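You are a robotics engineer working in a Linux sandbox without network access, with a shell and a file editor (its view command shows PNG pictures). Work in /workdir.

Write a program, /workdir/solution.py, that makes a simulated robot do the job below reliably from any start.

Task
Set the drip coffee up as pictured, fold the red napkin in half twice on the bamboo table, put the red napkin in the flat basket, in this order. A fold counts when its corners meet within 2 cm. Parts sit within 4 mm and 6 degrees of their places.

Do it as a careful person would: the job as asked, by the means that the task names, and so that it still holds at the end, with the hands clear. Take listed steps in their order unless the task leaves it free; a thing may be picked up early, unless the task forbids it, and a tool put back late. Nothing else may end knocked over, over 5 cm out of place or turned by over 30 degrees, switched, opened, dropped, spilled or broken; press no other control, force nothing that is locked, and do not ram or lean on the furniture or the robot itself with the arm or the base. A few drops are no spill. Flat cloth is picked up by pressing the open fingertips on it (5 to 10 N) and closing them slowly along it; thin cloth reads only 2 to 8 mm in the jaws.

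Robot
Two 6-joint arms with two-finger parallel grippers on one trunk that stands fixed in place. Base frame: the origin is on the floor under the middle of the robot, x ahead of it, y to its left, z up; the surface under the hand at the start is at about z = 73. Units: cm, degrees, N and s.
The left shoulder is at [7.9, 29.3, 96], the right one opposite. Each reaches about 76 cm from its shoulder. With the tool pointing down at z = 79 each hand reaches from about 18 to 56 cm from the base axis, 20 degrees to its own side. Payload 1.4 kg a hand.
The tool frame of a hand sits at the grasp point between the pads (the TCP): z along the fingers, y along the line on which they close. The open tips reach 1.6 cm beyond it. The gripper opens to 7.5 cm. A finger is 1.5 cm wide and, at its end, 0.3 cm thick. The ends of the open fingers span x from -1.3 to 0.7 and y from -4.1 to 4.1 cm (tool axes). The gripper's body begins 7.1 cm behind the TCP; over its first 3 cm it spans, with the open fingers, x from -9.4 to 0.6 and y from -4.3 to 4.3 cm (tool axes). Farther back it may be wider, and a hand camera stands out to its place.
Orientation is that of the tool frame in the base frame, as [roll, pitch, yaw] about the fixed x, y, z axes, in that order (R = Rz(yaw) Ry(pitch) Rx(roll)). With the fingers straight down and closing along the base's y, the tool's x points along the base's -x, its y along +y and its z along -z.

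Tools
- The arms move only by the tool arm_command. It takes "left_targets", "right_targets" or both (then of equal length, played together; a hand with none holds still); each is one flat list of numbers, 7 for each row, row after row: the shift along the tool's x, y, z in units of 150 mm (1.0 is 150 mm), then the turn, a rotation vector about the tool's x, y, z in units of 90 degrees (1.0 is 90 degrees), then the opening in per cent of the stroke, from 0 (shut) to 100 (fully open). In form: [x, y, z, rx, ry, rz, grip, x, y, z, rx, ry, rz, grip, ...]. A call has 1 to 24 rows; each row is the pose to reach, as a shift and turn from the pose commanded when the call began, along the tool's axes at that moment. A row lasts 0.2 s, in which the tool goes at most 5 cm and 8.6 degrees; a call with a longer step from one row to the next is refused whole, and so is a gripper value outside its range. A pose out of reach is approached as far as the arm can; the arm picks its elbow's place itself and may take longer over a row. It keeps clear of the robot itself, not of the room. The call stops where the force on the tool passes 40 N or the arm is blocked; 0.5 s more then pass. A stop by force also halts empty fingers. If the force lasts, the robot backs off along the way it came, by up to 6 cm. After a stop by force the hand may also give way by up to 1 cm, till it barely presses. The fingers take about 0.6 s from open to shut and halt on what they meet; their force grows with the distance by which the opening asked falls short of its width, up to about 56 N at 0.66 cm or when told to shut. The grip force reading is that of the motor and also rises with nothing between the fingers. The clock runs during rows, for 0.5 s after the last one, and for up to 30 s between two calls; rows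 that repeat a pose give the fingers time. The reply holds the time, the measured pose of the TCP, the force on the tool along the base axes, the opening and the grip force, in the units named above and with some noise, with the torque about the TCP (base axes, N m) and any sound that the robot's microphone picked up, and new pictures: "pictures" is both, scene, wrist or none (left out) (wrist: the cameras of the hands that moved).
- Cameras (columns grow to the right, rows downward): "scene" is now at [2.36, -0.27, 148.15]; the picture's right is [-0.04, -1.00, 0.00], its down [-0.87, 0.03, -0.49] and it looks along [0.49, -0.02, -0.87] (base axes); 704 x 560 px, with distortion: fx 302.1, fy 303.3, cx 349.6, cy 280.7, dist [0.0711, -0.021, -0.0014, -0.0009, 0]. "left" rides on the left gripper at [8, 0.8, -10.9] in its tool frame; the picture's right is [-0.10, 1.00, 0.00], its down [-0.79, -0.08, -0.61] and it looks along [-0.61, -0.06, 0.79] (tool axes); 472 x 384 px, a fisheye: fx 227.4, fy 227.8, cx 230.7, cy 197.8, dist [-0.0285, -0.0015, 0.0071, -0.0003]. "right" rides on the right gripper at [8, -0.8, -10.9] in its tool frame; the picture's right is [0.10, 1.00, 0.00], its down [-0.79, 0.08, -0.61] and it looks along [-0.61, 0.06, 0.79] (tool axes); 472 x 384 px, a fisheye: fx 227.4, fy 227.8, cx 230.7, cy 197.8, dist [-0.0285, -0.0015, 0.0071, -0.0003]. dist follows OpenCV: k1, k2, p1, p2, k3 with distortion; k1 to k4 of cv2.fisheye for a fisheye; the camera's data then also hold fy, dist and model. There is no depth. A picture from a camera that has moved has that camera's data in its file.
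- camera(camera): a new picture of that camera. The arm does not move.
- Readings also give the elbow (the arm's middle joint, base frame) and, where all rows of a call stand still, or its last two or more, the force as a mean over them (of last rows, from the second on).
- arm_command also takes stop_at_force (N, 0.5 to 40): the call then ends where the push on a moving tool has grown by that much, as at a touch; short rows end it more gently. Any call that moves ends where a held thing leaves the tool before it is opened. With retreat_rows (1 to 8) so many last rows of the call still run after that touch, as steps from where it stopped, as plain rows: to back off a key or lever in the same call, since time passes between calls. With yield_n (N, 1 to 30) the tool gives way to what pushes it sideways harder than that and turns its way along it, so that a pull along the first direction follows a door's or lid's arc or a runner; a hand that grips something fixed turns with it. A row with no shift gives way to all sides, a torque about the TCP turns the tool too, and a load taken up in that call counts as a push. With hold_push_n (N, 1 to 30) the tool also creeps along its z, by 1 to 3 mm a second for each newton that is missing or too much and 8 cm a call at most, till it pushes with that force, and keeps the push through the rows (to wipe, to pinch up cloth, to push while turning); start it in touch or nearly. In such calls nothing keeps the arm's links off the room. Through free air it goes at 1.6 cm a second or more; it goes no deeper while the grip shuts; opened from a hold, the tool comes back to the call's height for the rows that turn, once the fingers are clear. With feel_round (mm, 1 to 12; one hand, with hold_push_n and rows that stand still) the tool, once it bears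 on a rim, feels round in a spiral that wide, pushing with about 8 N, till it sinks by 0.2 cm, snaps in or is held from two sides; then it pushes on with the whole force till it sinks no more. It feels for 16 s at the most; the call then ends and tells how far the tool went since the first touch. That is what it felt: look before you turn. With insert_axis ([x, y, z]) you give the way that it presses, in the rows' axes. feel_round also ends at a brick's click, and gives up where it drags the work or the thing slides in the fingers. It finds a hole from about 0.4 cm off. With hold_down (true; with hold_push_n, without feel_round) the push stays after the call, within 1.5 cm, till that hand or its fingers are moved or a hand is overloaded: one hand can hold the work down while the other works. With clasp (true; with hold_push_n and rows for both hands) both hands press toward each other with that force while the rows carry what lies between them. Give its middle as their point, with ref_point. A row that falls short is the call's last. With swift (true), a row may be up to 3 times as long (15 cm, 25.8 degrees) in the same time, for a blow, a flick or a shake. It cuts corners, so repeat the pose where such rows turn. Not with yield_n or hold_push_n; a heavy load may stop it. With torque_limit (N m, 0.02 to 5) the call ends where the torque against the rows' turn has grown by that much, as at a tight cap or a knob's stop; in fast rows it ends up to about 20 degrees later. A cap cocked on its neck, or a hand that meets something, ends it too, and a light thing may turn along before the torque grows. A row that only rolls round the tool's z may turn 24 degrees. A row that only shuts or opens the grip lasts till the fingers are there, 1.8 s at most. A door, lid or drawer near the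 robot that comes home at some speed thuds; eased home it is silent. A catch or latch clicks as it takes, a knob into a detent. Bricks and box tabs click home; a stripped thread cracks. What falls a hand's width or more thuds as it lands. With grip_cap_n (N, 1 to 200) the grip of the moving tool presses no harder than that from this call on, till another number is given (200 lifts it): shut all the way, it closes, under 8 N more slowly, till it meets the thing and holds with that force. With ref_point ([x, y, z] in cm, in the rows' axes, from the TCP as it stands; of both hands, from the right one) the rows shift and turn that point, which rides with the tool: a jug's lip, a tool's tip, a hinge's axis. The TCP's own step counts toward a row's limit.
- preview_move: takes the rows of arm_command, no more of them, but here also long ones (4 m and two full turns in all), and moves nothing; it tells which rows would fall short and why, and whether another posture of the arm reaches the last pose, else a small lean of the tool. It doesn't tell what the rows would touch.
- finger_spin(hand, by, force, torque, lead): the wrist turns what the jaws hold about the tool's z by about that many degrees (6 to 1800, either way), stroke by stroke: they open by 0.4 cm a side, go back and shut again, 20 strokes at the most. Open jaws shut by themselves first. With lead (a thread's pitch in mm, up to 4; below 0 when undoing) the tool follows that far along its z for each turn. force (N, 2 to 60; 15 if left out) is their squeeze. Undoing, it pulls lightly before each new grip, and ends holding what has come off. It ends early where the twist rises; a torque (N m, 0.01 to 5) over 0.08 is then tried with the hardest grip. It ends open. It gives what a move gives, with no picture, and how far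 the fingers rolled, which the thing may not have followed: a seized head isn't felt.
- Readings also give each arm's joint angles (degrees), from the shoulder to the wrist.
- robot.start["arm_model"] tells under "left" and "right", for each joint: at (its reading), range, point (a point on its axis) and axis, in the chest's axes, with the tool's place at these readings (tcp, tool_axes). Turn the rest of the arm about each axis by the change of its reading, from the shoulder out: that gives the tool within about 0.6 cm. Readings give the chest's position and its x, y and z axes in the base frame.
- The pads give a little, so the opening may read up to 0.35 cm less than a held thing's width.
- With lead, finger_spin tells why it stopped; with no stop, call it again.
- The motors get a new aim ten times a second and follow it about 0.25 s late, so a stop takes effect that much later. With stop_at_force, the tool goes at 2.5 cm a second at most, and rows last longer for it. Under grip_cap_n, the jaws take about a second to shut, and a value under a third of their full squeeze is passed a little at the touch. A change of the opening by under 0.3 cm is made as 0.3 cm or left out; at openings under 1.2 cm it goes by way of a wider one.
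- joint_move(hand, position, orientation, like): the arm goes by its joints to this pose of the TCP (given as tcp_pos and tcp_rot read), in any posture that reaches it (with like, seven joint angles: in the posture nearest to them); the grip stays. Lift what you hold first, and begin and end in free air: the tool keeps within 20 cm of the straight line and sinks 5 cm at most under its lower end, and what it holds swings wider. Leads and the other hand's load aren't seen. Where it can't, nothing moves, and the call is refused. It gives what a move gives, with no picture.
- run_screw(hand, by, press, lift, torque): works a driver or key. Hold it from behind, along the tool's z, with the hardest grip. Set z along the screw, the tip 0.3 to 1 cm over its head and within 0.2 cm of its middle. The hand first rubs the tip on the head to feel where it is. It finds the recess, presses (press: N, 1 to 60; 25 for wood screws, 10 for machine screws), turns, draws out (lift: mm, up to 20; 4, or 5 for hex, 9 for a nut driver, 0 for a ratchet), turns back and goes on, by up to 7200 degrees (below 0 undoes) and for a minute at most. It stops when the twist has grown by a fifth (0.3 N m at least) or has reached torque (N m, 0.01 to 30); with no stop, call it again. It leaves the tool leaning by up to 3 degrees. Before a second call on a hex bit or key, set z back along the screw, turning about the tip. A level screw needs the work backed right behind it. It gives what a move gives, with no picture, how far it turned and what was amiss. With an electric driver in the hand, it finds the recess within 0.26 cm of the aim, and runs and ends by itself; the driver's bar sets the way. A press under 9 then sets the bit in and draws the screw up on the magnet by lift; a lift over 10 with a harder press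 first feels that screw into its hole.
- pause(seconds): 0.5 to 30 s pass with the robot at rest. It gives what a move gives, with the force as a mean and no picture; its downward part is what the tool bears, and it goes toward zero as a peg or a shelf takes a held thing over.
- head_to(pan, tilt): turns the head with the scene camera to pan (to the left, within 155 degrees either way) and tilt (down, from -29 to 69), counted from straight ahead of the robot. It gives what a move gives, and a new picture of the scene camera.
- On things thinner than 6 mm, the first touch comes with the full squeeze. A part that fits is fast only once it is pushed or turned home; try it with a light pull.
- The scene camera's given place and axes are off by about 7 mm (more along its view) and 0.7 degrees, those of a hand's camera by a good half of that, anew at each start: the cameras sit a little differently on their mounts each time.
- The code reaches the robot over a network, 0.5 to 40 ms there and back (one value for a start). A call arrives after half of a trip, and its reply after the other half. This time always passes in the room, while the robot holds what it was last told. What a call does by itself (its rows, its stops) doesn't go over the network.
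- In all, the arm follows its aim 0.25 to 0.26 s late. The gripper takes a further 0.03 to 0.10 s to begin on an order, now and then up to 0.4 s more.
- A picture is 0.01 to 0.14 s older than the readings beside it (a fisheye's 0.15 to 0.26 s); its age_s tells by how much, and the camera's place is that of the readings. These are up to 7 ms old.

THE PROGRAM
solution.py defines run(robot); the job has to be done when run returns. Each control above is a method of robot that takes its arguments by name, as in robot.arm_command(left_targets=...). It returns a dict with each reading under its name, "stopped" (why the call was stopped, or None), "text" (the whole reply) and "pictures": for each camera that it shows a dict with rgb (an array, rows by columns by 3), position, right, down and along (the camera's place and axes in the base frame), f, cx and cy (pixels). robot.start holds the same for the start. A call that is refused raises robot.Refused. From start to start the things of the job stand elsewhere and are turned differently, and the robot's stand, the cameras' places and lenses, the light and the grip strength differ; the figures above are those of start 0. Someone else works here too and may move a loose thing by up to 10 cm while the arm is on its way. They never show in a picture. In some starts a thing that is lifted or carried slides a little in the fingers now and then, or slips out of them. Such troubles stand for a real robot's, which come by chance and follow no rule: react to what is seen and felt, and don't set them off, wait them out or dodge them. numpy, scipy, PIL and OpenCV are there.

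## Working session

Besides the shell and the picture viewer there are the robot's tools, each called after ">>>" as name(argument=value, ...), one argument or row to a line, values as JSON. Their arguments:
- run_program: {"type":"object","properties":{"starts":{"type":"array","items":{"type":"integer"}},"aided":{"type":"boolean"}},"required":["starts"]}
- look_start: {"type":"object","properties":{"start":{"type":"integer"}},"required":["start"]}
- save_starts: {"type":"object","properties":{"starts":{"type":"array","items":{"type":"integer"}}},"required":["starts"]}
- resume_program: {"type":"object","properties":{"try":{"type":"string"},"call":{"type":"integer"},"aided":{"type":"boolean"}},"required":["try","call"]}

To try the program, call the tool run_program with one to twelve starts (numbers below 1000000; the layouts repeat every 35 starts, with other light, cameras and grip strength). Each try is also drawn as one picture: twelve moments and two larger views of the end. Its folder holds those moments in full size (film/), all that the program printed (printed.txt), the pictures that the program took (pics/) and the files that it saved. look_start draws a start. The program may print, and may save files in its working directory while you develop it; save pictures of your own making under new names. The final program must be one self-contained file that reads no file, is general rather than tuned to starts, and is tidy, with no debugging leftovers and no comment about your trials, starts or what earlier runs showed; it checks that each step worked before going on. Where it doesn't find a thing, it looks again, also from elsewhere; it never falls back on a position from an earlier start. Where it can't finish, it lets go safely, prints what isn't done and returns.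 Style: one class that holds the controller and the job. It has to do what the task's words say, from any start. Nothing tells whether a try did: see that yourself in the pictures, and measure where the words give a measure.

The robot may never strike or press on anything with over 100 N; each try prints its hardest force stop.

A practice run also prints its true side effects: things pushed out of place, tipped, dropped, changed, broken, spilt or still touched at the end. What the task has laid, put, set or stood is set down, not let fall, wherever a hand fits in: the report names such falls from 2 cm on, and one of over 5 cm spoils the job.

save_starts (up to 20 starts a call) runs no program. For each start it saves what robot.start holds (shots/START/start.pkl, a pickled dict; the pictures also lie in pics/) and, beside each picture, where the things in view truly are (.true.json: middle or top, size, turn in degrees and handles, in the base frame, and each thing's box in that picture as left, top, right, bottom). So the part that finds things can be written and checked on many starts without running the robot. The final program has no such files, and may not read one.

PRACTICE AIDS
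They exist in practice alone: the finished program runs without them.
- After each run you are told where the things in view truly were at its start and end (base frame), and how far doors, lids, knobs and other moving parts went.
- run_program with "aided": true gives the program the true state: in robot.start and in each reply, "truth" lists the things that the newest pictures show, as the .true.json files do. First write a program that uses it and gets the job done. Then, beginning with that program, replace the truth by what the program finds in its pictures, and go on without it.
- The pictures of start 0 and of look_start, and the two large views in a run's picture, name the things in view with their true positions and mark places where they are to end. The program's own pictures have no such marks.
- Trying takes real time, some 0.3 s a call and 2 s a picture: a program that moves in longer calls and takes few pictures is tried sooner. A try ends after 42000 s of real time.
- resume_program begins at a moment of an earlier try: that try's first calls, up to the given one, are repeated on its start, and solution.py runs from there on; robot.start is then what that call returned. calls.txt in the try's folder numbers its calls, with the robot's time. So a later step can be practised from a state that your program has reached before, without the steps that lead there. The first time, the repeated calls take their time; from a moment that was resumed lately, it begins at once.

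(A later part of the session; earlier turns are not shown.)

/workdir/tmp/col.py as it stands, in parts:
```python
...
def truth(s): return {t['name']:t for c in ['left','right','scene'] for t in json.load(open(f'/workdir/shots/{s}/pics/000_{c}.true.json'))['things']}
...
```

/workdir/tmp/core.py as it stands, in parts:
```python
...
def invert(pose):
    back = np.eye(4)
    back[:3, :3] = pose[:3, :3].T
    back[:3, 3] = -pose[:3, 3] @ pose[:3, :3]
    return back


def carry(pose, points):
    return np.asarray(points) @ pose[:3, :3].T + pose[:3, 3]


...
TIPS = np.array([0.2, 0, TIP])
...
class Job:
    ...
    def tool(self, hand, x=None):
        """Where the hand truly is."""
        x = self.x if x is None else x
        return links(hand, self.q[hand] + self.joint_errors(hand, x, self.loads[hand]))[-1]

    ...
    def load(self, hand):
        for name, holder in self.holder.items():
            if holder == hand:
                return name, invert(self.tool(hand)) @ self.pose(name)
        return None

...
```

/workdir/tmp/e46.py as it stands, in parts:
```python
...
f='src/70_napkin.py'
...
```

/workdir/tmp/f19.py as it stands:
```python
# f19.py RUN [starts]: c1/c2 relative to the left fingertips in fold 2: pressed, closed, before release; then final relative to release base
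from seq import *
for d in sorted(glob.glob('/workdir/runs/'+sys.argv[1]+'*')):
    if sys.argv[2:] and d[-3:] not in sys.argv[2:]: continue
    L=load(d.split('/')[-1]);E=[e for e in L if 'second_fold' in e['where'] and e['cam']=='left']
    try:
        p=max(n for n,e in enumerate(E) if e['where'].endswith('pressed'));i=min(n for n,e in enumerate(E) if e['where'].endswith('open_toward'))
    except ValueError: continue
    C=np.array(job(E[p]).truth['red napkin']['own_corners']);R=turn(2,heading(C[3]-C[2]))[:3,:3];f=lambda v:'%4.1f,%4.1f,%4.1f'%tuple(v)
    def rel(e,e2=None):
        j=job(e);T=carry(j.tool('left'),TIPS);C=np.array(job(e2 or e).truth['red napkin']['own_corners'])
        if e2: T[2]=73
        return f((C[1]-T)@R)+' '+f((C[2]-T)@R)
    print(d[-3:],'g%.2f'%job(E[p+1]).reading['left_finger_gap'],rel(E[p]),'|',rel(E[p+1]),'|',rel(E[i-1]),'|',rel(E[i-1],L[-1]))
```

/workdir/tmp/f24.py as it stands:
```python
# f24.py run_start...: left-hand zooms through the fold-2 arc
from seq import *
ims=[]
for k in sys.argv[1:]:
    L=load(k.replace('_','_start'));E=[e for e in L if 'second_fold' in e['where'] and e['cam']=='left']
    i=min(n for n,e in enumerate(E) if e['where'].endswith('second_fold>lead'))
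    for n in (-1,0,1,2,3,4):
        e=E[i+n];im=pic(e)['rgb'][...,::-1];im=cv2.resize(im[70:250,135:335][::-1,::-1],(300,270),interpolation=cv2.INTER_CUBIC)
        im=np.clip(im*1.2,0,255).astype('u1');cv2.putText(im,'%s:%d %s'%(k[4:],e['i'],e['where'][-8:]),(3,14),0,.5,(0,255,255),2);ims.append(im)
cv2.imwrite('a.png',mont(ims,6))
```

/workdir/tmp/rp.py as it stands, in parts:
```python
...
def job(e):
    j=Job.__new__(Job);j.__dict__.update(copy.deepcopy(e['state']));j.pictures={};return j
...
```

View /workdir/tmp/a.png

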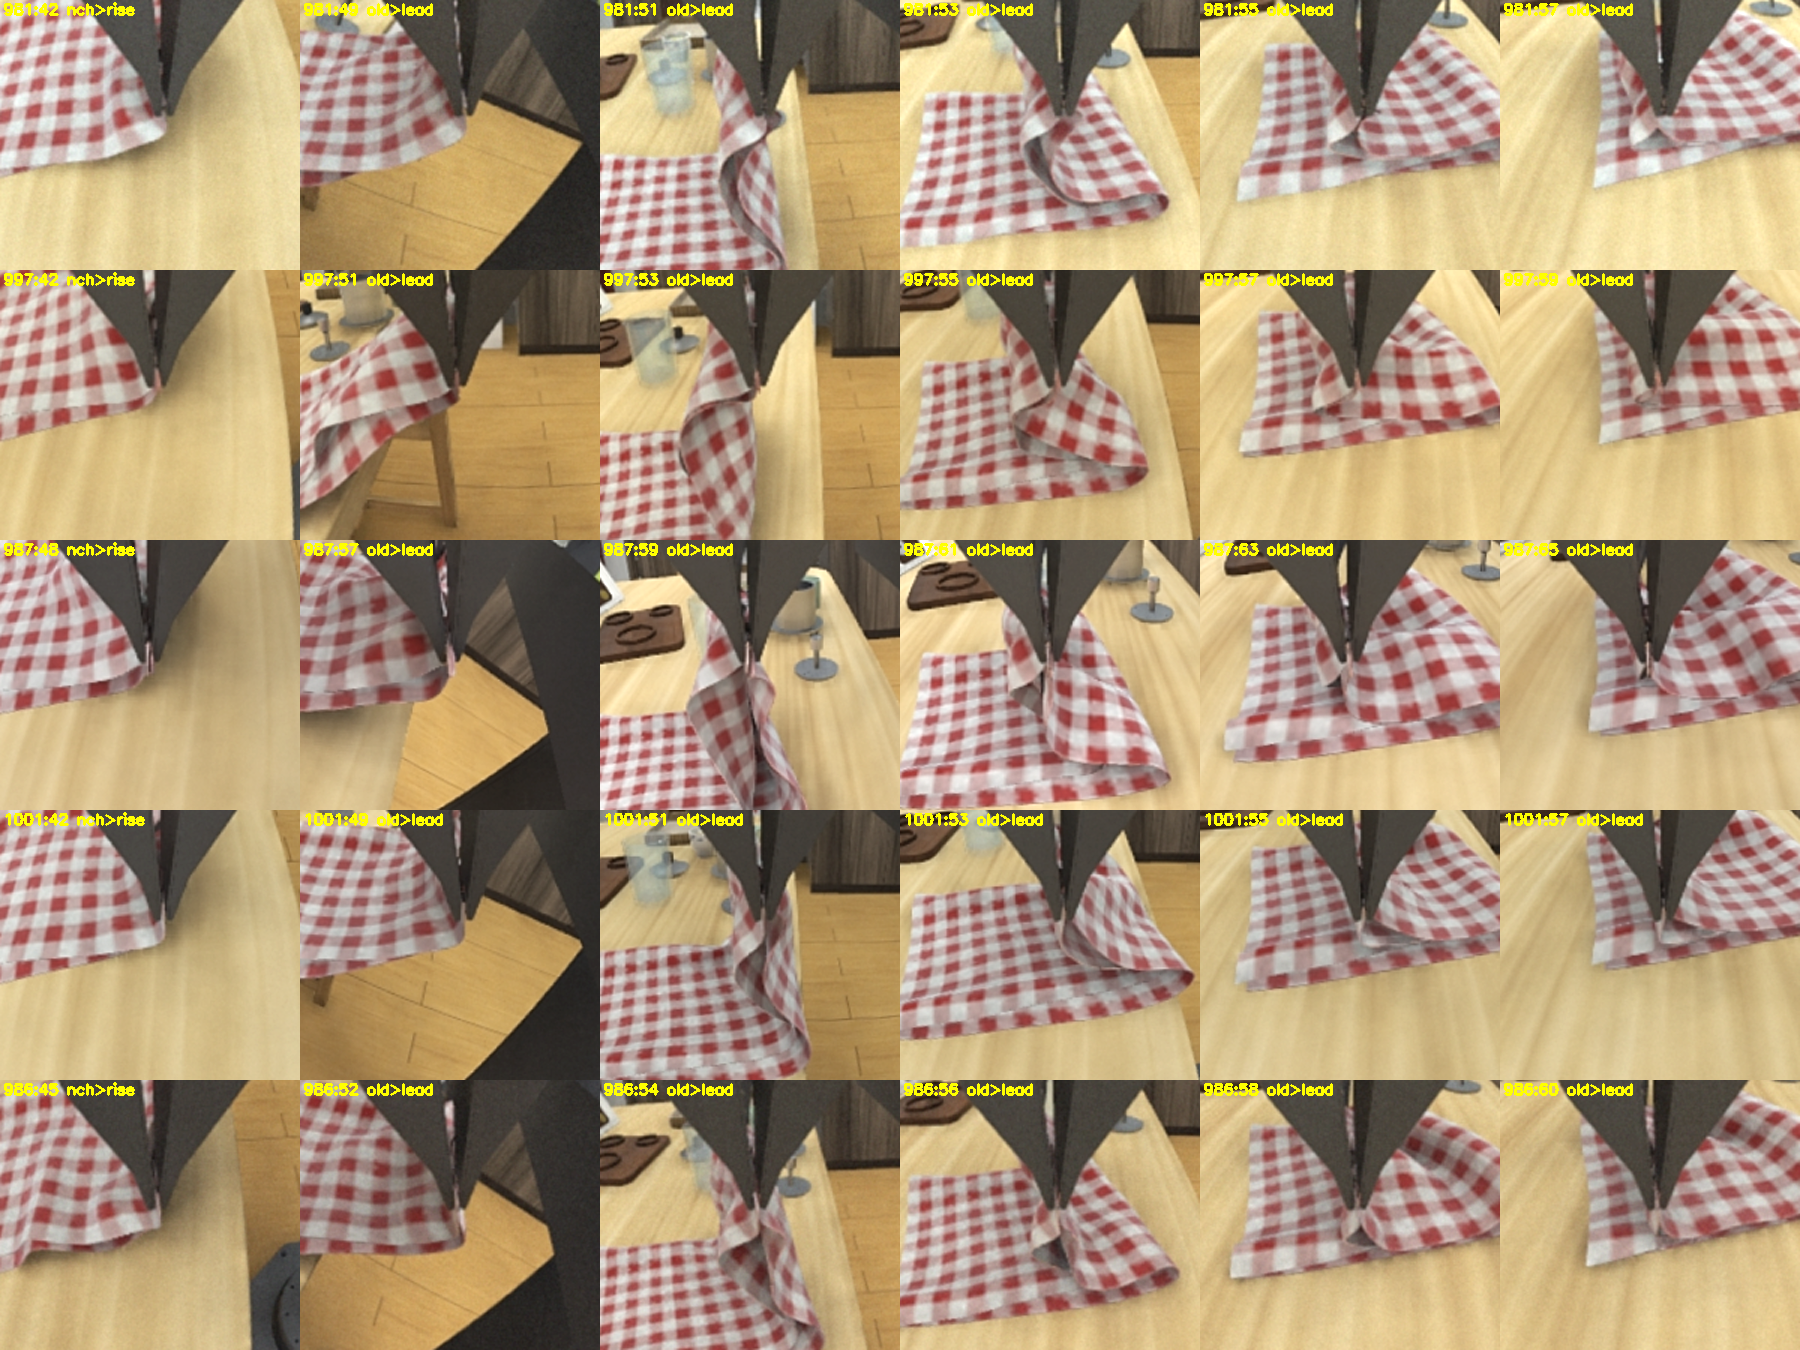

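```bash
cd /workdir/tmp && cat > f25.py <<'EOF'
# f25.py run_start...: c1/c2 in the left tool's frame (x: inward-, y: along strip, depth in jaws) through fold 2
from seq import *
for k in sys.argv[1:]:
    L=load(k.replace('_','_start'));p=min(n for n,e in enumerate(L) if e['where'].endswith('pressed') and 'second_fold' in e['where'] and e['cam']=='left');print(k);last=None
    for e in L[p+1:]:
        if e['where'].endswith('open_toward') and e['cam']=='left': break
        j=job(e);t=j.tool('left');C=np.array(j.truth['red napkin']['own_corners']);D=(carry(invert(t),C[1:3])-TIPS)*[1,1,-1];f=lambda v:'%4.1f,%4.1f,%4.1f'%tuple(v)
        s='lean %2.0f z%4.1f g%.2f c1 %s c2 %s'%(np.degrees(np.arccos(-t[2,2])),carry(t,TIPS)[2]-73,j.reading['left_finger_gap'],f(D[0]),f(D[1]))
        if s[:14]!=last: print('  ',e['i'],e['where'][-12:],s)
        last=s[:14]
EOF
python3 f25.py 046_1004 046_996 046_981 046_997 046_1001 046_1003 046_987; python3 f19.py 045; python3 f19.py 044
```

```text
046_1004
   41 d_fold>pinch lean 12 z 0.2 g0.18 c1 -0.0,-1.0, 2.5 c2  0.2,-0.7,-0.0
   42 d>pinch>rise lean 11 z 1.2 g0.18 c1  0.0,-0.9, 2.4 c2 -0.2,-2.1, 0.2
   43 pinch>travel lean 44 z 1.5 g0.18 c1 -0.1,-0.9, 2.6 c2 -0.8,-2.4, 0.5
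   46 ssed>pressed lean 44 z 1.4 g0.18 c1 -0.2,-0.9, 2.5 c2 -0.9,-2.4, 0.5
   53 nd_fold>lead lean 29 z 6.0 g0.18 c1  0.0,-0.9, 2.4 c2  2.3,-4.8,-5.9
   54 nd_fold>lead lean 29 z 5.9 g0.18 c1 -0.2,-0.8, 2.4 c2  2.1,-4.8,-5.9
   55 nd_fold>lead lean 28 z11.0 g0.18 c1 -0.3,-0.8, 2.3 c2 -4.0,-5.7,-12.0
   56 nd_fold>lead lean 29 z11.0 g0.18 c1 -0.3,-0.7, 2.3 c2 -4.0,-5.6,-12.0
   57 nd_fold>lead lean 24 z 6.7 g0.18 c1 -0.3,-0.8, 2.3 c2 -7.6,-8.0,-9.4
   59 nd_fold>lead lean 23 z 2.9 g0.18 c1 -0.3,-0.7, 2.3 c2 -9.2,-10.3,-4.8
   61 nd_fold>lead lean 23 z 2.0 g0.18 c1 -0.4,-0.7, 2.2 c2 -8.0,-10.3,-3.5
   66 nd_fold>lead lean  6 z 1.3 g0.18 c1 -0.2,-0.8, 2.1 c2 -7.8,-8.6,-1.1
046_996
   41 d_fold>pinch lean 12 z 0.1 g0.18 c1  0.8, 0.3, 0.1 c2  0.4, 0.3, 0.0
   42 d>pinch>rise lean 11 z 1.3 g0.18 c1  1.0, 0.3,-0.1 c2  0.6, 0.4,-0.1
   43 pinch>travel lean 44 z 1.4 g0.18 c1  0.7, 0.3,-0.0 c2  0.4, 0.2,-0.2
   53 nd_fold>lead lean 30 z 6.1 g0.18 c1  1.0, 0.4,-0.1 c2 -0.3,-3.3,-4.4
   54 nd_fold>lead lean 29 z 6.0 g0.18 c1  0.8, 0.4,-0.1 c2 -0.4,-3.3,-4.4
   55 nd_fold>lead lean 29 z11.1 g0.18 c1  0.8, 0.2,-0.2 c2 -4.1,-5.8,-5.2
   57 nd_fold>lead lean 24 z 6.8 g0.18 c1  0.7, 0.4,-0.1 c2 -2.8,-5.3,-3.0
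   59 nd_fold>lead lean 24 z 2.9 g0.18 c1  0.6, 0.4,-0.1 c2 -2.6,-5.2,-1.6
   61 nd_fold>lead lean 23 z 1.9 g0.18 c1  0.7, 0.4,-0.0 c2 -3.2,-6.0,-0.1
   64 >open_toward lean 24 z 1.9 g0.18 c1  0.6, 0.4,-0.1 c2 -3.0,-6.0,-2.6
   65 >retire>rise lean 23 z 1.9 g0.18 c1  0.7, 0.4,-0.0 c2 -3.0,-5.9,-2.6
   66 nd_fold>lead lean  7 z 1.4 g0.18 c1  0.7, 0.4, 0.0 c2 -3.4,-5.8,-0.8
046_981
   41 d_fold>pinch lean 13 z 0.0 g0.20 c1  1.2,-0.4, 1.5 c2  0.8,-0.5, 1.5
   42 d>pinch>rise lean 11 z 1.5 g0.20 c1  1.4,-0.4, 1.4 c2  1.0,-0.4, 1.3
   43 pinch>travel lean 44 z 1.4 g0.18 c1  0.8,-0.7, 1.4 c2  0.4,-0.7, 1.4
   49 nd_fold>lead lean 37 z 6.2 g0.16 c1  1.4,-0.4, 1.2 c2  0.9,-0.5, 1.2
   51 nd_fold>lead lean 30 z11.4 g0.16 c1  1.2,-0.7, 1.1 c2  0.9,-0.6, 1.1
   52 nd_fold>lead lean 30 z11.1 g0.16 c1  0.9,-0.2, 1.2 c2  0.5,-0.1, 1.3
   53 nd_fold>lead lean 24 z 6.9 g0.16 c1  0.9,-0.1, 1.3 c2  0.4,-0.2, 1.3
   54 nd_fold>lead lean 25 z 6.9 g0.16 c1  0.9,-0.1, 1.3 c2  0.4,-0.2, 1.3
   55 nd_fold>lead lean 24 z 3.0 g0.16 c1  0.7,-0.1, 1.4 c2  0.3,-0.1, 1.4
   57 nd_fold>lead lean 24 z 1.9 g0.16 c1  0.7,-0.1, 1.5 c2  0.2,-0.1, 1.5
   60 >open_toward lean 24 z 1.8 g0.16 c1  0.8,-0.1, 1.4 c2  0.2,-0.1, 1.4
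   62 nd_fold>lead lean  7 z 1.2 g0.16 c1  0.9,-0.1, 1.5 c2  0.5,-0.0, 1.4
046_997
   41 d_fold>pinch lean 12 z-0.0 g0.22 c1 -0.3,-0.1, 2.6 c2  1.4,-0.1, 0.5
   42 d>pinch>rise lean 10 z 0.9 g0.22 c1 -0.2,-0.1, 2.4 c2  1.5,-0.1, 0.3
   43 pinch>travel lean 44 z 1.5 g0.22 c1 -0.6,-0.3, 2.7 c2  1.1,-0.2, 0.6
   44 d_fold>pinch lean 44 z 1.4 g0.22 c1 -0.6,-0.3, 2.7 c2  1.1,-0.2, 0.6
   47 d_fold>pinch lean 44 z 1.5 g0.22 c1 -0.6,-0.2, 2.7 c2  1.1,-0.2, 0.6
   48 d_fold>pinch lean 44 z 1.4 g0.22 c1 -0.6,-0.3, 2.7 c2  1.1,-0.2, 0.6
   49 d_fold>pinch lean 44 z 1.5 g0.22 c1 -0.6,-0.3, 2.7 c2  1.1,-0.3, 0.6
   51 nd_fold>lead lean 30 z 6.3 g0.22 c1 -0.1,-0.1, 2.4 c2  1.6,-0.0, 0.3
   52 nd_fold>lead lean 29 z 6.1 g0.22 c1 -0.5,-0.0, 2.4 c2  1.2, 0.0, 0.3
   53 nd_fold>lead lean 28 z11.3 g0.22 c1 -0.7,-0.1, 2.4 c2  1.1,-0.1, 0.3
   55 nd_fold>lead lean 24 z 7.0 g0.22 c1 -0.6,-0.0, 2.5 c2  1.1,-0.0, 0.3
   56 nd_fold>lead lean 24 z 6.9 g0.22 c1 -0.7,-0.1, 2.5 c2  1.1,-0.1, 0.3
   57 nd_fold>lead lean 23 z 2.9 g0.22 c1 -0.8,-0.1, 2.6 c2  1.0,-0.1, 0.4
   59 nd_fold>lead lean 23 z 2.0 g0.22 c1 -0.8,-0.1, 2.5 c2  1.0,-0.1, 0.4
   64 nd_fold>lead lean  7 z 1.5 g0.22 c1 -0.6, 0.0, 2.5 c2  1.1,-0.0, 0.4
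046_1001
   41 d_fold>pinch lean 13 z-0.1 g0.29 c1  1.2,-0.7, 2.0 c2  0.1,-0.8, 1.8
   42 d>pinch>rise lean 11 z 1.5 g0.22 c1  1.3,-0.7, 1.8 c2  0.2,-0.6, 1.6
   43 pinch>travel lean 44 z 1.5 g0.22 c1  0.7,-1.1, 1.5 c2 -0.3,-1.1, 1.4
   49 nd_fold>lead lean 36 z 6.1 g0.22 c1  1.5,-0.6, 1.6 c2  0.4,-0.6, 1.4
   51 nd_fold>lead lean 29 z11.2 g0.22 c1  1.4,-0.9, 1.2 c2  0.2,-0.9, 1.2
   52 nd_fold>lead lean 28 z10.7 g0.22 c1  0.8,-0.1, 1.4 c2 -0.3,-0.2, 1.4
   53 nd_fold>lead lean 24 z 6.7 g0.22 c1  0.8,-0.2, 1.5 c2 -0.4,-0.3, 1.5
   55 nd_fold>lead lean 23 z 2.7 g0.22 c1  0.6,-0.1, 1.6 c2 -0.5,-0.2, 1.7
   57 nd_fold>lead lean 23 z 1.8 g0.22 c1  0.5,-0.1, 1.6 c2 -0.6,-0.2, 1.7
   62 nd_fold>lead lean  6 z 1.3 g0.22 c1  0.6,-0.0, 1.8 c2 -0.5,-0.1, 1.8
046_1003
   41 d_fold>pinch lean 13 z 0.1 g0.18 c1 -0.3,-0.6, 2.1 c2  0.1,-0.6, 0.1
   42 d>pinch>rise lean 11 z 1.6 g0.18 c1 -0.2,-0.6, 2.0 c2  0.2,-0.6, 0.0
   43 pinch>travel lean 44 z 1.4 g0.16 c1 -0.4,-0.8, 1.3 c2  0.0,-0.9,-0.7
   49 nd_fold>lead lean 36 z 6.0 g0.16 c1  0.5,-0.5, 1.8 c2  0.9,-0.5,-0.2
   51 nd_fold>lead lean 29 z11.1 g0.16 c1 -0.0,-0.8, 1.3 c2  0.4,-0.9,-0.6
   52 nd_fold>lead lean 28 z10.6 g0.16 c1 -0.6, 0.2, 1.7 c2 -0.2, 0.2,-0.3
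   53 nd_fold>lead lean 24 z 6.6 g0.16 c1 -0.8, 0.2, 1.8 c2 -0.4, 0.2,-0.2
   55 nd_fold>lead lean 23 z 2.7 g0.16 c1 -1.0, 0.2, 1.8 c2 -0.7, 0.2,-0.1
   57 nd_fold>lead lean 23 z 1.7 g0.16 c1 -1.2, 0.3, 1.9 c2 -0.9, 0.2,-0.2
   62 nd_fold>lead lean  7 z 1.3 g0.16 c1 -1.1, 0.3, 2.3 c2 -0.8, 0.2, 0.3
046_987
   47 d_fold>pinch lean 10 z 0.1 g0.24 c1  0.7,-0.5, 2.0 c2  0.4,-0.6, 1.4
   48 d>pinch>rise lean 10 z 1.7 g0.24 c1  0.7,-0.4, 2.0 c2  0.5,-0.5, 1.4
   49 pinch>travel lean 44 z 1.4 g0.24 c1  0.5,-0.4, 2.0 c2  0.3,-0.4, 1.3
   57 nd_fold>lead lean 46 z 6.1 g0.24 c1  0.7,-0.3, 1.4 c2  0.4,-0.4, 0.9
   59 nd_fold>lead lean 31 z11.5 g0.24 c1  0.3,-0.6, 1.8 c2  0.1,-0.7, 1.2
   61 nd_fold>lead lean 27 z 7.4 g0.24 c1  0.1,-0.6, 1.8 c2 -0.1,-0.7, 1.1
   63 nd_fold>lead lean 26 z 3.5 g0.24 c1  0.2,-0.7, 1.7 c2 -0.2,-0.8, 1.1
   65 nd_fold>lead lean 26 z 2.3 g0.24 c1  0.1,-0.7, 1.6 c2 -0.2,-0.7, 1.1
   67 nd_fold>lead lean 26 z 2.2 g0.24 c1  0.1,-0.6, 1.7 c2 -0.1,-0.7, 1.0
   68 >open_toward lean 25 z 2.2 g0.24 c1  0.1,-0.6, 1.6 c2 -0.1,-0.7, 1.1
   70 nd_fold>lead lean  7 z 1.3 g0.24 c1  0.3,-0.7, 1.8 c2  0.0,-0.8, 1.2
946 g0.93 -0.3, 0.7, 0.1 -0.8, 0.8,-0.0 | -0.3, 0.4, 0.9  0.0, 0.6, 0.6 | -0.0, 0.4, 0.7 -5.1,-4.4,-1.0 |  4.3, 0.9, 1.1  4.0,-1.5, 0.6
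947 g0.79 -1.9, 0.8, 0.4 -2.1, 1.3, 0.1 | -1.3, 0.5, 0.6 -1.1, 1.2,-0.0 | -1.1, 0.9, 0.4 -3.3,-2.3, 2.3 |  1.0, 2.7, 1.6  1.8, 0.6, 1.9
950 g0.21 -0.4, 1.6, 0.1 -1.3, 1.4,-0.0 | -0.5, 0.8, 2.7 -0.2, 1.4, 0.9 | -0.2, 1.6, 2.5 -0.1, 1.5, 0.6 |  3.8, 2.6, 0.5  2.5, 2.6, 1.4
951 g0.16 -0.2, 1.4,-0.1 -2.9, 0.8,-0.3 | -1.9, 0.7, 0.8 -2.1,-0.7, 1.2 | -1.1, 1.3, 0.2 -1.2,-0.1, 1.2 | -1.1, 2.2, 0.8 -0.6, 1.3, 1.1
952 g0.27 -1.0, 0.5, 0.3 -1.5, 0.7, 0.0 | -0.5, 0.3, 0.2 -0.5, 0.6, 0.6 | -0.3, 1.1, 0.1 -0.2, 1.5, 0.2 |  2.3, 2.0, 1.8  1.8, 2.1, 1.4
957 g0.36 -1.2, 1.8, 0.2 -1.9, 1.7,-0.0 | -0.7, 1.1, 1.5 -0.5, 1.7, 0.1 | -0.7, 1.4, 1.5 -0.7, 1.6,-0.0 |  3.0, 2.2, 1.2  1.6, 2.3, 1.6
961 g1.00 -0.7, 0.9, 0.2 -1.3, 1.1, 0.1 | -0.9, 0.7, 1.0 -0.7, 1.1, 0.7 | -0.5, 0.8, 0.8  0.1, 0.9, 0.8 |  4.3, 0.8, 1.0  3.2, 1.0, 0.9
962 g0.23 -1.1, 0.3, 0.3 -1.2, 1.5, 0.1 | -0.0, 0.1, 0.5 -0.0, 1.4, 0.1 |  0.1, 0.1, 0.7  0.1, 1.1,-0.1 |  2.4, 0.6, 1.8  0.6, 1.6, 2.0
966 g0.23 -0.6, 1.1, 0.3 -1.7, 1.1, 0.2 | -0.4, 0.4, 1.1 -0.5,-0.1, 1.6 |  0.1, 0.0, 1.0  0.1,-0.3, 1.7 |  0.7,-0.8, 1.1  1.7,-1.0, 4.8
969 g0.74 -1.8, 1.0, 0.3 -2.5, 1.0,-0.1 | -1.9, 0.4, 2.4 -1.6, 0.9,-0.0 | -1.3, 0.8, 2.1 -10.2,-7.1, 0.9 |  1.2, 1.8, 1.2 -10.2,-7.1, 2.1
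911 g0.68 -0.6, 0.3, 0.2 -1.3, 0.6,-0.0 | -0.2,-0.2, 0.2  0.0, 0.4, 0.7 |  0.1,-0.5, 0.3 -5.3,-5.6, 1.1 |  3.1, 0.7, 1.8  3.5,-1.8, 1.2
912 g0.88 -1.7, 0.9, 0.3 -2.0, 1.3, 0.1 | -1.4, 0.8, 0.4 -1.3, 1.5, 0.4 | -1.2,-0.0, 0.3 -0.7, 0.2, 1.0 |  1.7, 1.5, 1.2  0.9, 1.1, 0.6
915 g0.21 -1.3, 0.2, 0.2 -1.5, 1.0, 0.1 | -0.6,-1.1, 1.4 -0.4, 0.8, 0.8 | -0.5,-0.9, 1.7 -0.5, 0.8, 0.6 |  2.9, 0.1, 0.9  2.7, 1.2, 0.9
917 g0.26 -1.3, 0.2, 0.3 -1.6, 1.2, 0.0 | -0.6,-0.2, 0.5 -0.6, 1.0, 0.5 | -0.2, 0.0, 0.4 -0.1, 1.2, 0.1 |  1.2, 1.7, 1.4  0.2, 2.9, 1.0
919 g0.41 -0.9,-0.6, 0.3 -1.4, 0.7, 0.1 | -0.8,-0.6, 2.8 -0.4, 0.4, 0.3 |  0.0, 0.8, 2.6  0.1, 1.0,-0.1 |  3.7, 2.3, 0.3  3.0, 3.4, 1.1
922 g0.21 -1.0, 1.1, 0.6 -1.6, 1.5, 0.2 | -1.0, 0.9, 2.4 -1.1, 0.5, 2.1 | -0.2, 1.8, 2.2 -0.3, 1.3, 2.0 |  0.9, 2.8, 0.6 -0.8, 2.4, 0.7
926 g0.72 -0.2, 1.2, 0.6 -0.9, 1.4, 0.1 | -0.2, 1.1, 1.1  0.3, 1.5, 0.6 |  0.1, 1.0, 0.8  0.6, 1.0, 0.3 | -24.3,30.6,25.5 -24.5,30.7,26.0
927 g0.21 -0.4, 0.5, 0.9 -0.5, 0.8, 0.7 | -0.2, 0.5, 2.7  0.3,-0.2, 1.3 |  0.3, 1.3, 2.4  0.4, 0.3, 1.1 |  4.8, 1.4, 0.9  3.7, 0.6, 0.6
```

```bash
cd /workdir/tmp && python3 f19.py 043; for d in ../runs/043*; do echo ${d: -3} $(head -1 $d/out.txt); done; python3 seq.py 043 F1 pinl pinr F2| sed 's/{.*}//' | cut -c1-125
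```

```text
875 g0.22  0.5, 3.1, 0.1 -0.6, 3.9, 0.0 | -0.8, 1.3, 1.4 -1.1, 1.1, 2.1 | -1.0, 1.5, 0.8 -1.2, 1.0, 0.1 |  8.9, 0.7, 2.7  4.2, 2.1, 0.3
878 g0.88 -1.1, 2.2, 0.3 -1.4, 2.6, 0.2 | -1.0, 2.2, 2.0 -1.1, 1.9, 0.6 | -0.7, 1.6, 2.9 -6.3,-2.7,-0.7 |  5.1, 4.3, 0.4 -5.4,-3.5, 0.7
879 g0.34  0.5, 3.2, 0.1 -0.6, 4.3, 0.0 | -0.5, 3.8, 2.3 -0.6, 1.9, 2.3 |  1.9, 3.4, 2.3  0.2, 3.0, 2.1 |  4.3, 5.3, 1.2  4.5, 3.5, 0.7
885 g0.22  0.2, 2.0, 0.3 -0.1, 3.4,-0.1 |  0.8, 0.8, 1.5  0.5, 2.2, 0.9 |  0.9, 0.6, 1.6  0.2, 2.1, 1.1 |  8.2, 2.5, 0.8  7.4, 1.7, 0.7
888 g0.22  1.3, 5.1, 0.5 -1.9, 4.6, 0.0 | -0.7, 4.8, 0.7 -2.8, 3.6, 0.2 | -2.0, 4.7, 0.6 -3.0, 3.3,-0.1 |  1.9, 5.8, 0.8  0.7, 5.7, 1.2
889 g0.22  0.4, 4.2,-0.0 -0.6, 5.1,-0.2 | -0.8, 3.1, 0.2 -1.7, 3.3, 0.7 | -0.7, 2.8, 1.4  1.8, 4.7, 0.9 |  7.3, 2.5, 0.1  3.6, 4.9, 0.4
890 g0.22  0.5, 5.4, 0.2 -1.6, 4.5, 0.4 | -0.3, 4.4, 1.5 -2.5, 4.3, 0.7 |  1.5, 5.1, 0.3 -1.2, 4.7, 0.3 |  8.0, 3.7, 0.1  3.0, 5.0, 0.2
893 g0.20  0.5, 0.3, 0.1 -0.3, 2.1, 0.1 |  0.2,-1.2, 1.2  0.5, 0.5, 0.2 | -0.2,-1.5, 0.6  0.1, 0.4, 0.3 |  4.4, 0.9, 0.4  2.5, 2.3, 0.8
897 g0.19  1.4,-2.8, 2.5 -1.5, 3.2, 0.0 | -0.9,-1.7, 2.4 -1.2, 3.3, 1.5 | -3.2,-5.0, 0.8  0.6, 2.3, 2.5 | -1.4,-3.4, 2.4  7.1, 1.8, 1.4
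900 g0.22 -0.1, 3.2, 0.3 -1.1, 4.0, 0.2 | -0.9, 3.2, 3.5 -0.9, 3.2, 1.3 |  1.7, 2.5, 3.3 -0.6, 2.8, 0.9 |  4.8, 3.7, 1.2  4.2, 2.9, 1.0
903 g0.22  0.2, 2.7, 0.5 -1.1, 2.7, 1.1 | -2.0, 2.1,-0.2 -2.5, 1.2,-0.2 | -3.4, 2.0, 0.2 -2.7, 2.5,-0.0 |  1.7, 4.2, 2.4  0.8, 2.9, 1.0
875 {'inset2': (4.3, 1.0), 'deep2': 3.5, 'bias1': (-0.4, 0.5), 'inset4': 1.3, 'hold1': (3.3, 1.8)}
878 {'inset2': (4.3, 1.0), 'deep2': 3.5, 'bias1': (-0.4, 0.5), 'inset4': 1.3, 'hold1': (3.3, 1.8), 'order': -1}
879 {'inset2': (4.3, 1.0), 'deep2': 3.5, 'bias1': (-0.4, 0.5), 'inset4': 1.3, 'hold1': (3.3, 1.8)}
885 {'inset2': (4.3, 1.0), 'deep2': 3.5, 'bias1': (-0.4, 0.5), 'inset4': 1.3, 'hold1': (3.3, 1.8), 'order': -1}
888 {'inset2': (4.3, 1.0), 'deep2': 3.5, 'bias1': (-0.4, 0.5), 'inset4': 1.3, 'inset1': (1.4, 5.5), 'hold1': (3.3, 2.8)}
889 {'inset2': (4.3, 1.0), 'deep2': 3.5, 'bias1': (-0.4, 0.5), 'inset4': 1.3, 'inset1': (1.4, 5.5), 'hold1': (3.3, 2.8), 'order': -1}
890 {'inset2': (4.3, 1.0), 'deep2': 3.5, 'bias1': (-0.4, 0.5), 'inset4': 1.3, 'inset1': (1.4, 5.5), 'hold1': (3.3, 2.8)}
893 {'inset2': (4.3, 1.0), 'deep2': 3.5, 'bias1': (-0.4, 0.5), 'inset4': 1.3, 'inset1': (1.4, 5.5), 'hold1': (3.3, 2.8), 'order': -1}
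894 {'inset2': (4.3, 1.0), 'deep2': 3.5, 'bias1': (-0.4, 0.5), 'inset4': 1.3, 'inset1': (1.4, 3.5), 'hold1': (3.3, 2.3)}
897 {'inset2': (4.3, 1.0), 'deep2': 3.5, 'bias1': (-0.4, 0.5), 'inset4': 1.3, 'inset1': (1.4, 3.5), 'hold1': (3.3, 2.3), 'order': -1}
900 {'inset2': (4.3, 1.0), 'deep2': 3.5, 'bias1': (-0.4, 0.5), 'inset4': 1.3, 'inset1': (1.4, 3.5), 'hold1': (3.3, 2.3)}
903 {'inset2': (4.3, 1.0), 'deep2': 3.5, 'bias1': (-0.4, 0.5), 'inset4': 1.3, 'inset1': (1.4, 3.5), 'hold1': (3.3, 2.3), 'order': -1}
875 {'inset2': (4.3, 1.0), 'deep2': 3.5, 'bias1': (-0.4, 0.5), 'inset4': 1 ['                                              ^'
   F1  #30 a  8 0-3  0.0,-0.4, 0.1 | 1-2  1.1,-0.7, 0.1
   pinl#36 a 11 0-3  0.4,-0.4, 0.0 | 1-2  0.3,-0.7,-0.1
   pinr#42 a 11 0-3  0.4,-0.3, 0.0 | 1-2  0.5, 0.1,-0.8
   F2  #63 a 20 c0  0.5, 0.4, 0.0 | c1  3.6,-4.6, 2.6 | c2 -0.7,-2.3, 0.2 MAX 6.5 xy 5.9
878 {'inset2': (4.3, 1.0), 'deep2': 3.5, 'bias1': (-0.4, 0.5), 'inset4': 1 ['                                              ^'
   F1  #30 a  9 0-3  0.3,-0.9, 0.6 | 1-2  0.9,-0.7, 0.2
   pinr#36 a 10 0-3  0.2,-1.0, 0.6 | 1-2  0.5, 0.1, 0.1
   pinl#42 a 16 0-3  0.4,-0.8, 0.6 | 1-2  0.4, 0.1, 2.7
   F2  #63 a 23 c0  0.2, 0.8, 0.0 | c1  1.9,-0.5, 0.3 | c2 -9.5,-6.9, 0.6 MAX 13.1 xy 13.1
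879 {'inset2': (4.3, 1.0), 'deep2': 3.5, 'bias1': (-0.4, 0.5), 'inset4': 1 ['                                              ^'
   F1  #30 a 10 0-3  0.5,-1.0, 0.3 | 1-2  1.2,-1.1, 0.1
   pinl#36 a 14 0-3  0.8,-1.1, 0.2 | 1-2  0.3, 1.5,-0.2
   pinr#42 a 12 0-3  0.9,-1.1, 0.2 | 1-2 -0.7, 1.3,-1.0
   F2  #63 a 16 c0  0.9, 0.1, 0.0 | c1  0.5,-1.6, 1.1 | c2  0.5,-3.4, 0.6 MAX 3.5 xy 3.5
885 {'inset2': (4.3, 1.0), 'deep2': 3.5, 'bias1': (-0.4, 0.5), 'inset4': 1 ['                                              ^'
   F1  #30 a 12 0-3 -0.2,-0.8, 0.1 | 1-2  0.7,-1.3, 0.1
   pinr#36 a 12 0-3 -0.2,-0.8, 0.1 | 1-2  0.5,-0.9, 0.1
   pinl#42 a 17 0-3 -0.1,-0.6, 0.2 | 1-2  0.5,-1.5, 0.6
   F2  #63 a 13 c0 -0.3, 0.5, 0.0 | c1  3.3,-1.8, 0.7 | c2  2.5,-2.6, 0.6 MAX 4.3 xy 4.2
888 {'inset2': (4.3, 1.0), 'deep2': 3.5, 'bias1': (-0.4, 0.5), 'inset4': 1 ['                                              ^'
   F1  #28 a  6 0-3  0.3,-0.8, 0.2 | 1-2  3.4, 0.6, 0.0
   pinl#34 a  7 0-3  0.4,-0.3, 0.1 | 1-2  2.1, 1.0, 0.9
   pinr#40 a  9 0-3  0.4,-0.4, 0.1 | 1-2  2.8, 1.4,-0.1
   F2  #61 a 27 c0  0.2, 0.7, 0.0 | c1 -0.4, 1.2, 0.7 | c2 -1.5, 1.6, 1.1 MAX 2.5 xy 2.2
889 {'inset2': (4.3, 1.0), 'deep2': 3.5, 'bias1': (-0.4, 0.5), 'inset4': 1 ['                                              ^'
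   F1  #30 a 15 0-3  0.4,-0.4, 0.4 | 1-2  3.1, 0.2, 0.0
   pinr#36 a 16 0-3  0.4,-0.3, 0.3 | 1-2  1.7, 0.4,-0.6
   pinl#42 a 23 0-3  0.4,-0.1, 0.2 | 1-2  0.5,-0.6, 0.4
   F2  #63 a  7 c0  0.1, 1.3, 0.0 | c1  4.2,-1.4, 0.0 | c2  0.0, 0.0, 0.3 MAX 4.9 xy 4.9
890 {'inset2': (4.3, 1.0), 'deep2': 3.5, 'bias1': (-0.4, 0.5), 'inset4': 1 ['                                              ^'
   F1  #30 a 10 0-3  0.7,-1.2, 0.1 | 1-2  2.2, 0.9,-0.2
   pinl#36 a 10 0-3  1.2,-1.3, 0.1 | 1-2  2.8, 1.0, 2.2
   pinr#42 a 12 0-3  1.3,-1.3, 0.0 | 1-2  4.2, 2.0, 0.1
   F2  #63 a 13 c0  1.3,-0.5, 0.0 | c1  4.9,-1.5, 0.0 | c2 -0.1, 0.0, 0.1 MAX 5.2 xy 5.2
893 {'inset2': (4.3, 1.0), 'deep2': 3.5, 'bias1': (-0.4, 0.5), 'inset4': 1 ['                                              ^'
   F1  #30 a  8 0-3  0.2,-1.1, 0.4 | 1-2  3.5,-0.4, 0.1
   pinr#36 a  9 0-3  0.2,-1.1, 0.4 | 1-2  2.0,-0.3, 0.1
   pinl#42 a 18 0-3  0.2,-0.8, 0.2 | 1-2 -0.4,-1.8, 0.9
   F2  #63 a 15 c0  0.1, 0.4, 0.0 | c1  0.1,-3.0, 0.3 | c2 -1.8,-1.6, 0.7 MAX 3.4 xy 3.4
894 {'inset2': (4.3, 1.0), 'deep2': 3.5, 'bias1': (-0.4, 0.5), 'inset4': 1 ["the napkin's corner is not where it was", "d')"]
   F1  #28 a  9 0-3 -0.1,-0.6, 0.1 | 1-2  1.1,-0.3, 0.3
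   pinl#34 a 11 0-3  0.6,-0.6, 0.2 | 1-2  0.1, 0.3, 0.0
897 {'inset2': (4.3, 1.0), 'deep2': 3.5, 'bias1': (-0.4, 0.5), 'inset4': 1 ['                                              ^'
   F1  #30 a 19 0-3 -0.8, 0.2, 0.6 | 1-2  0.7,-1.5,-0.1
   pinr#36 a 16 0-3 -0.7, 0.2, 0.5 | 1-2  3.6,-6.4, 1.4
   pinl#42 a 17 0-3 -0.8, 0.5, 0.3 | 1-2 -0.4,-5.9, 0.1
   F2  #63 a 38 c0 -5.9, 3.5, 0.0 | c1 -7.7,-5.1, 2.3 | c2  2.1,-3.4, 1.3 MAX 10.7 xy 10.6
900 {'inset2': (4.3, 1.0), 'deep2': 3.5, 'bias1': (-0.4, 0.5), 'inset4': 1 ['                                              ^'
   F1  #30 a  8 0-3 -0.1, 0.1, 0.6 | 1-2  1.1,-0.8, 0.2
   pinl#36 a  9 0-3  0.0, 0.0, 0.6 | 1-2  0.0, 0.1, 1.9
   pinr#42 a  8 0-3  0.1,-0.0, 0.5 | 1-2  0.6, 0.9, 2.4
   F2  #63 a 10 c0 -0.1, 1.3, 0.0 | c1  0.6, 0.1, 1.1 | c2 -0.0,-0.7, 0.9 MAX 2.2 xy 2.0
903 {'inset2': (4.3, 1.0), 'deep2': 3.5, 'bias1': (-0.4, 0.5), 'inset4': 1 ['                                              ^'
   F1  #30 a  9 0-3  0.3,-0.0, 0.1 | 1-2  1.7,-0.5, 0.3
   pinr#36 a 10 0-3  0.4,-0.3, 0.1 | 1-2  1.6, 0.0, 0.1
   pinl#42 a 12 0-3 -0.2, 1.0, 0.0 | 1-2  0.0, 0.1,-0.1
   F2  #63 a 13 c0 -0.2, 2.5, 0.0 | c1 -2.2, 1.2, 2.3 | c2 -3.1,-0.0, 0.9 MAX 3.9 xy 3.8
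```

```bash
cd /workdir/tmp && python3 f24.py 046_1004 046_996 046_982 046_985 046_992
```

```text
(no output)
```

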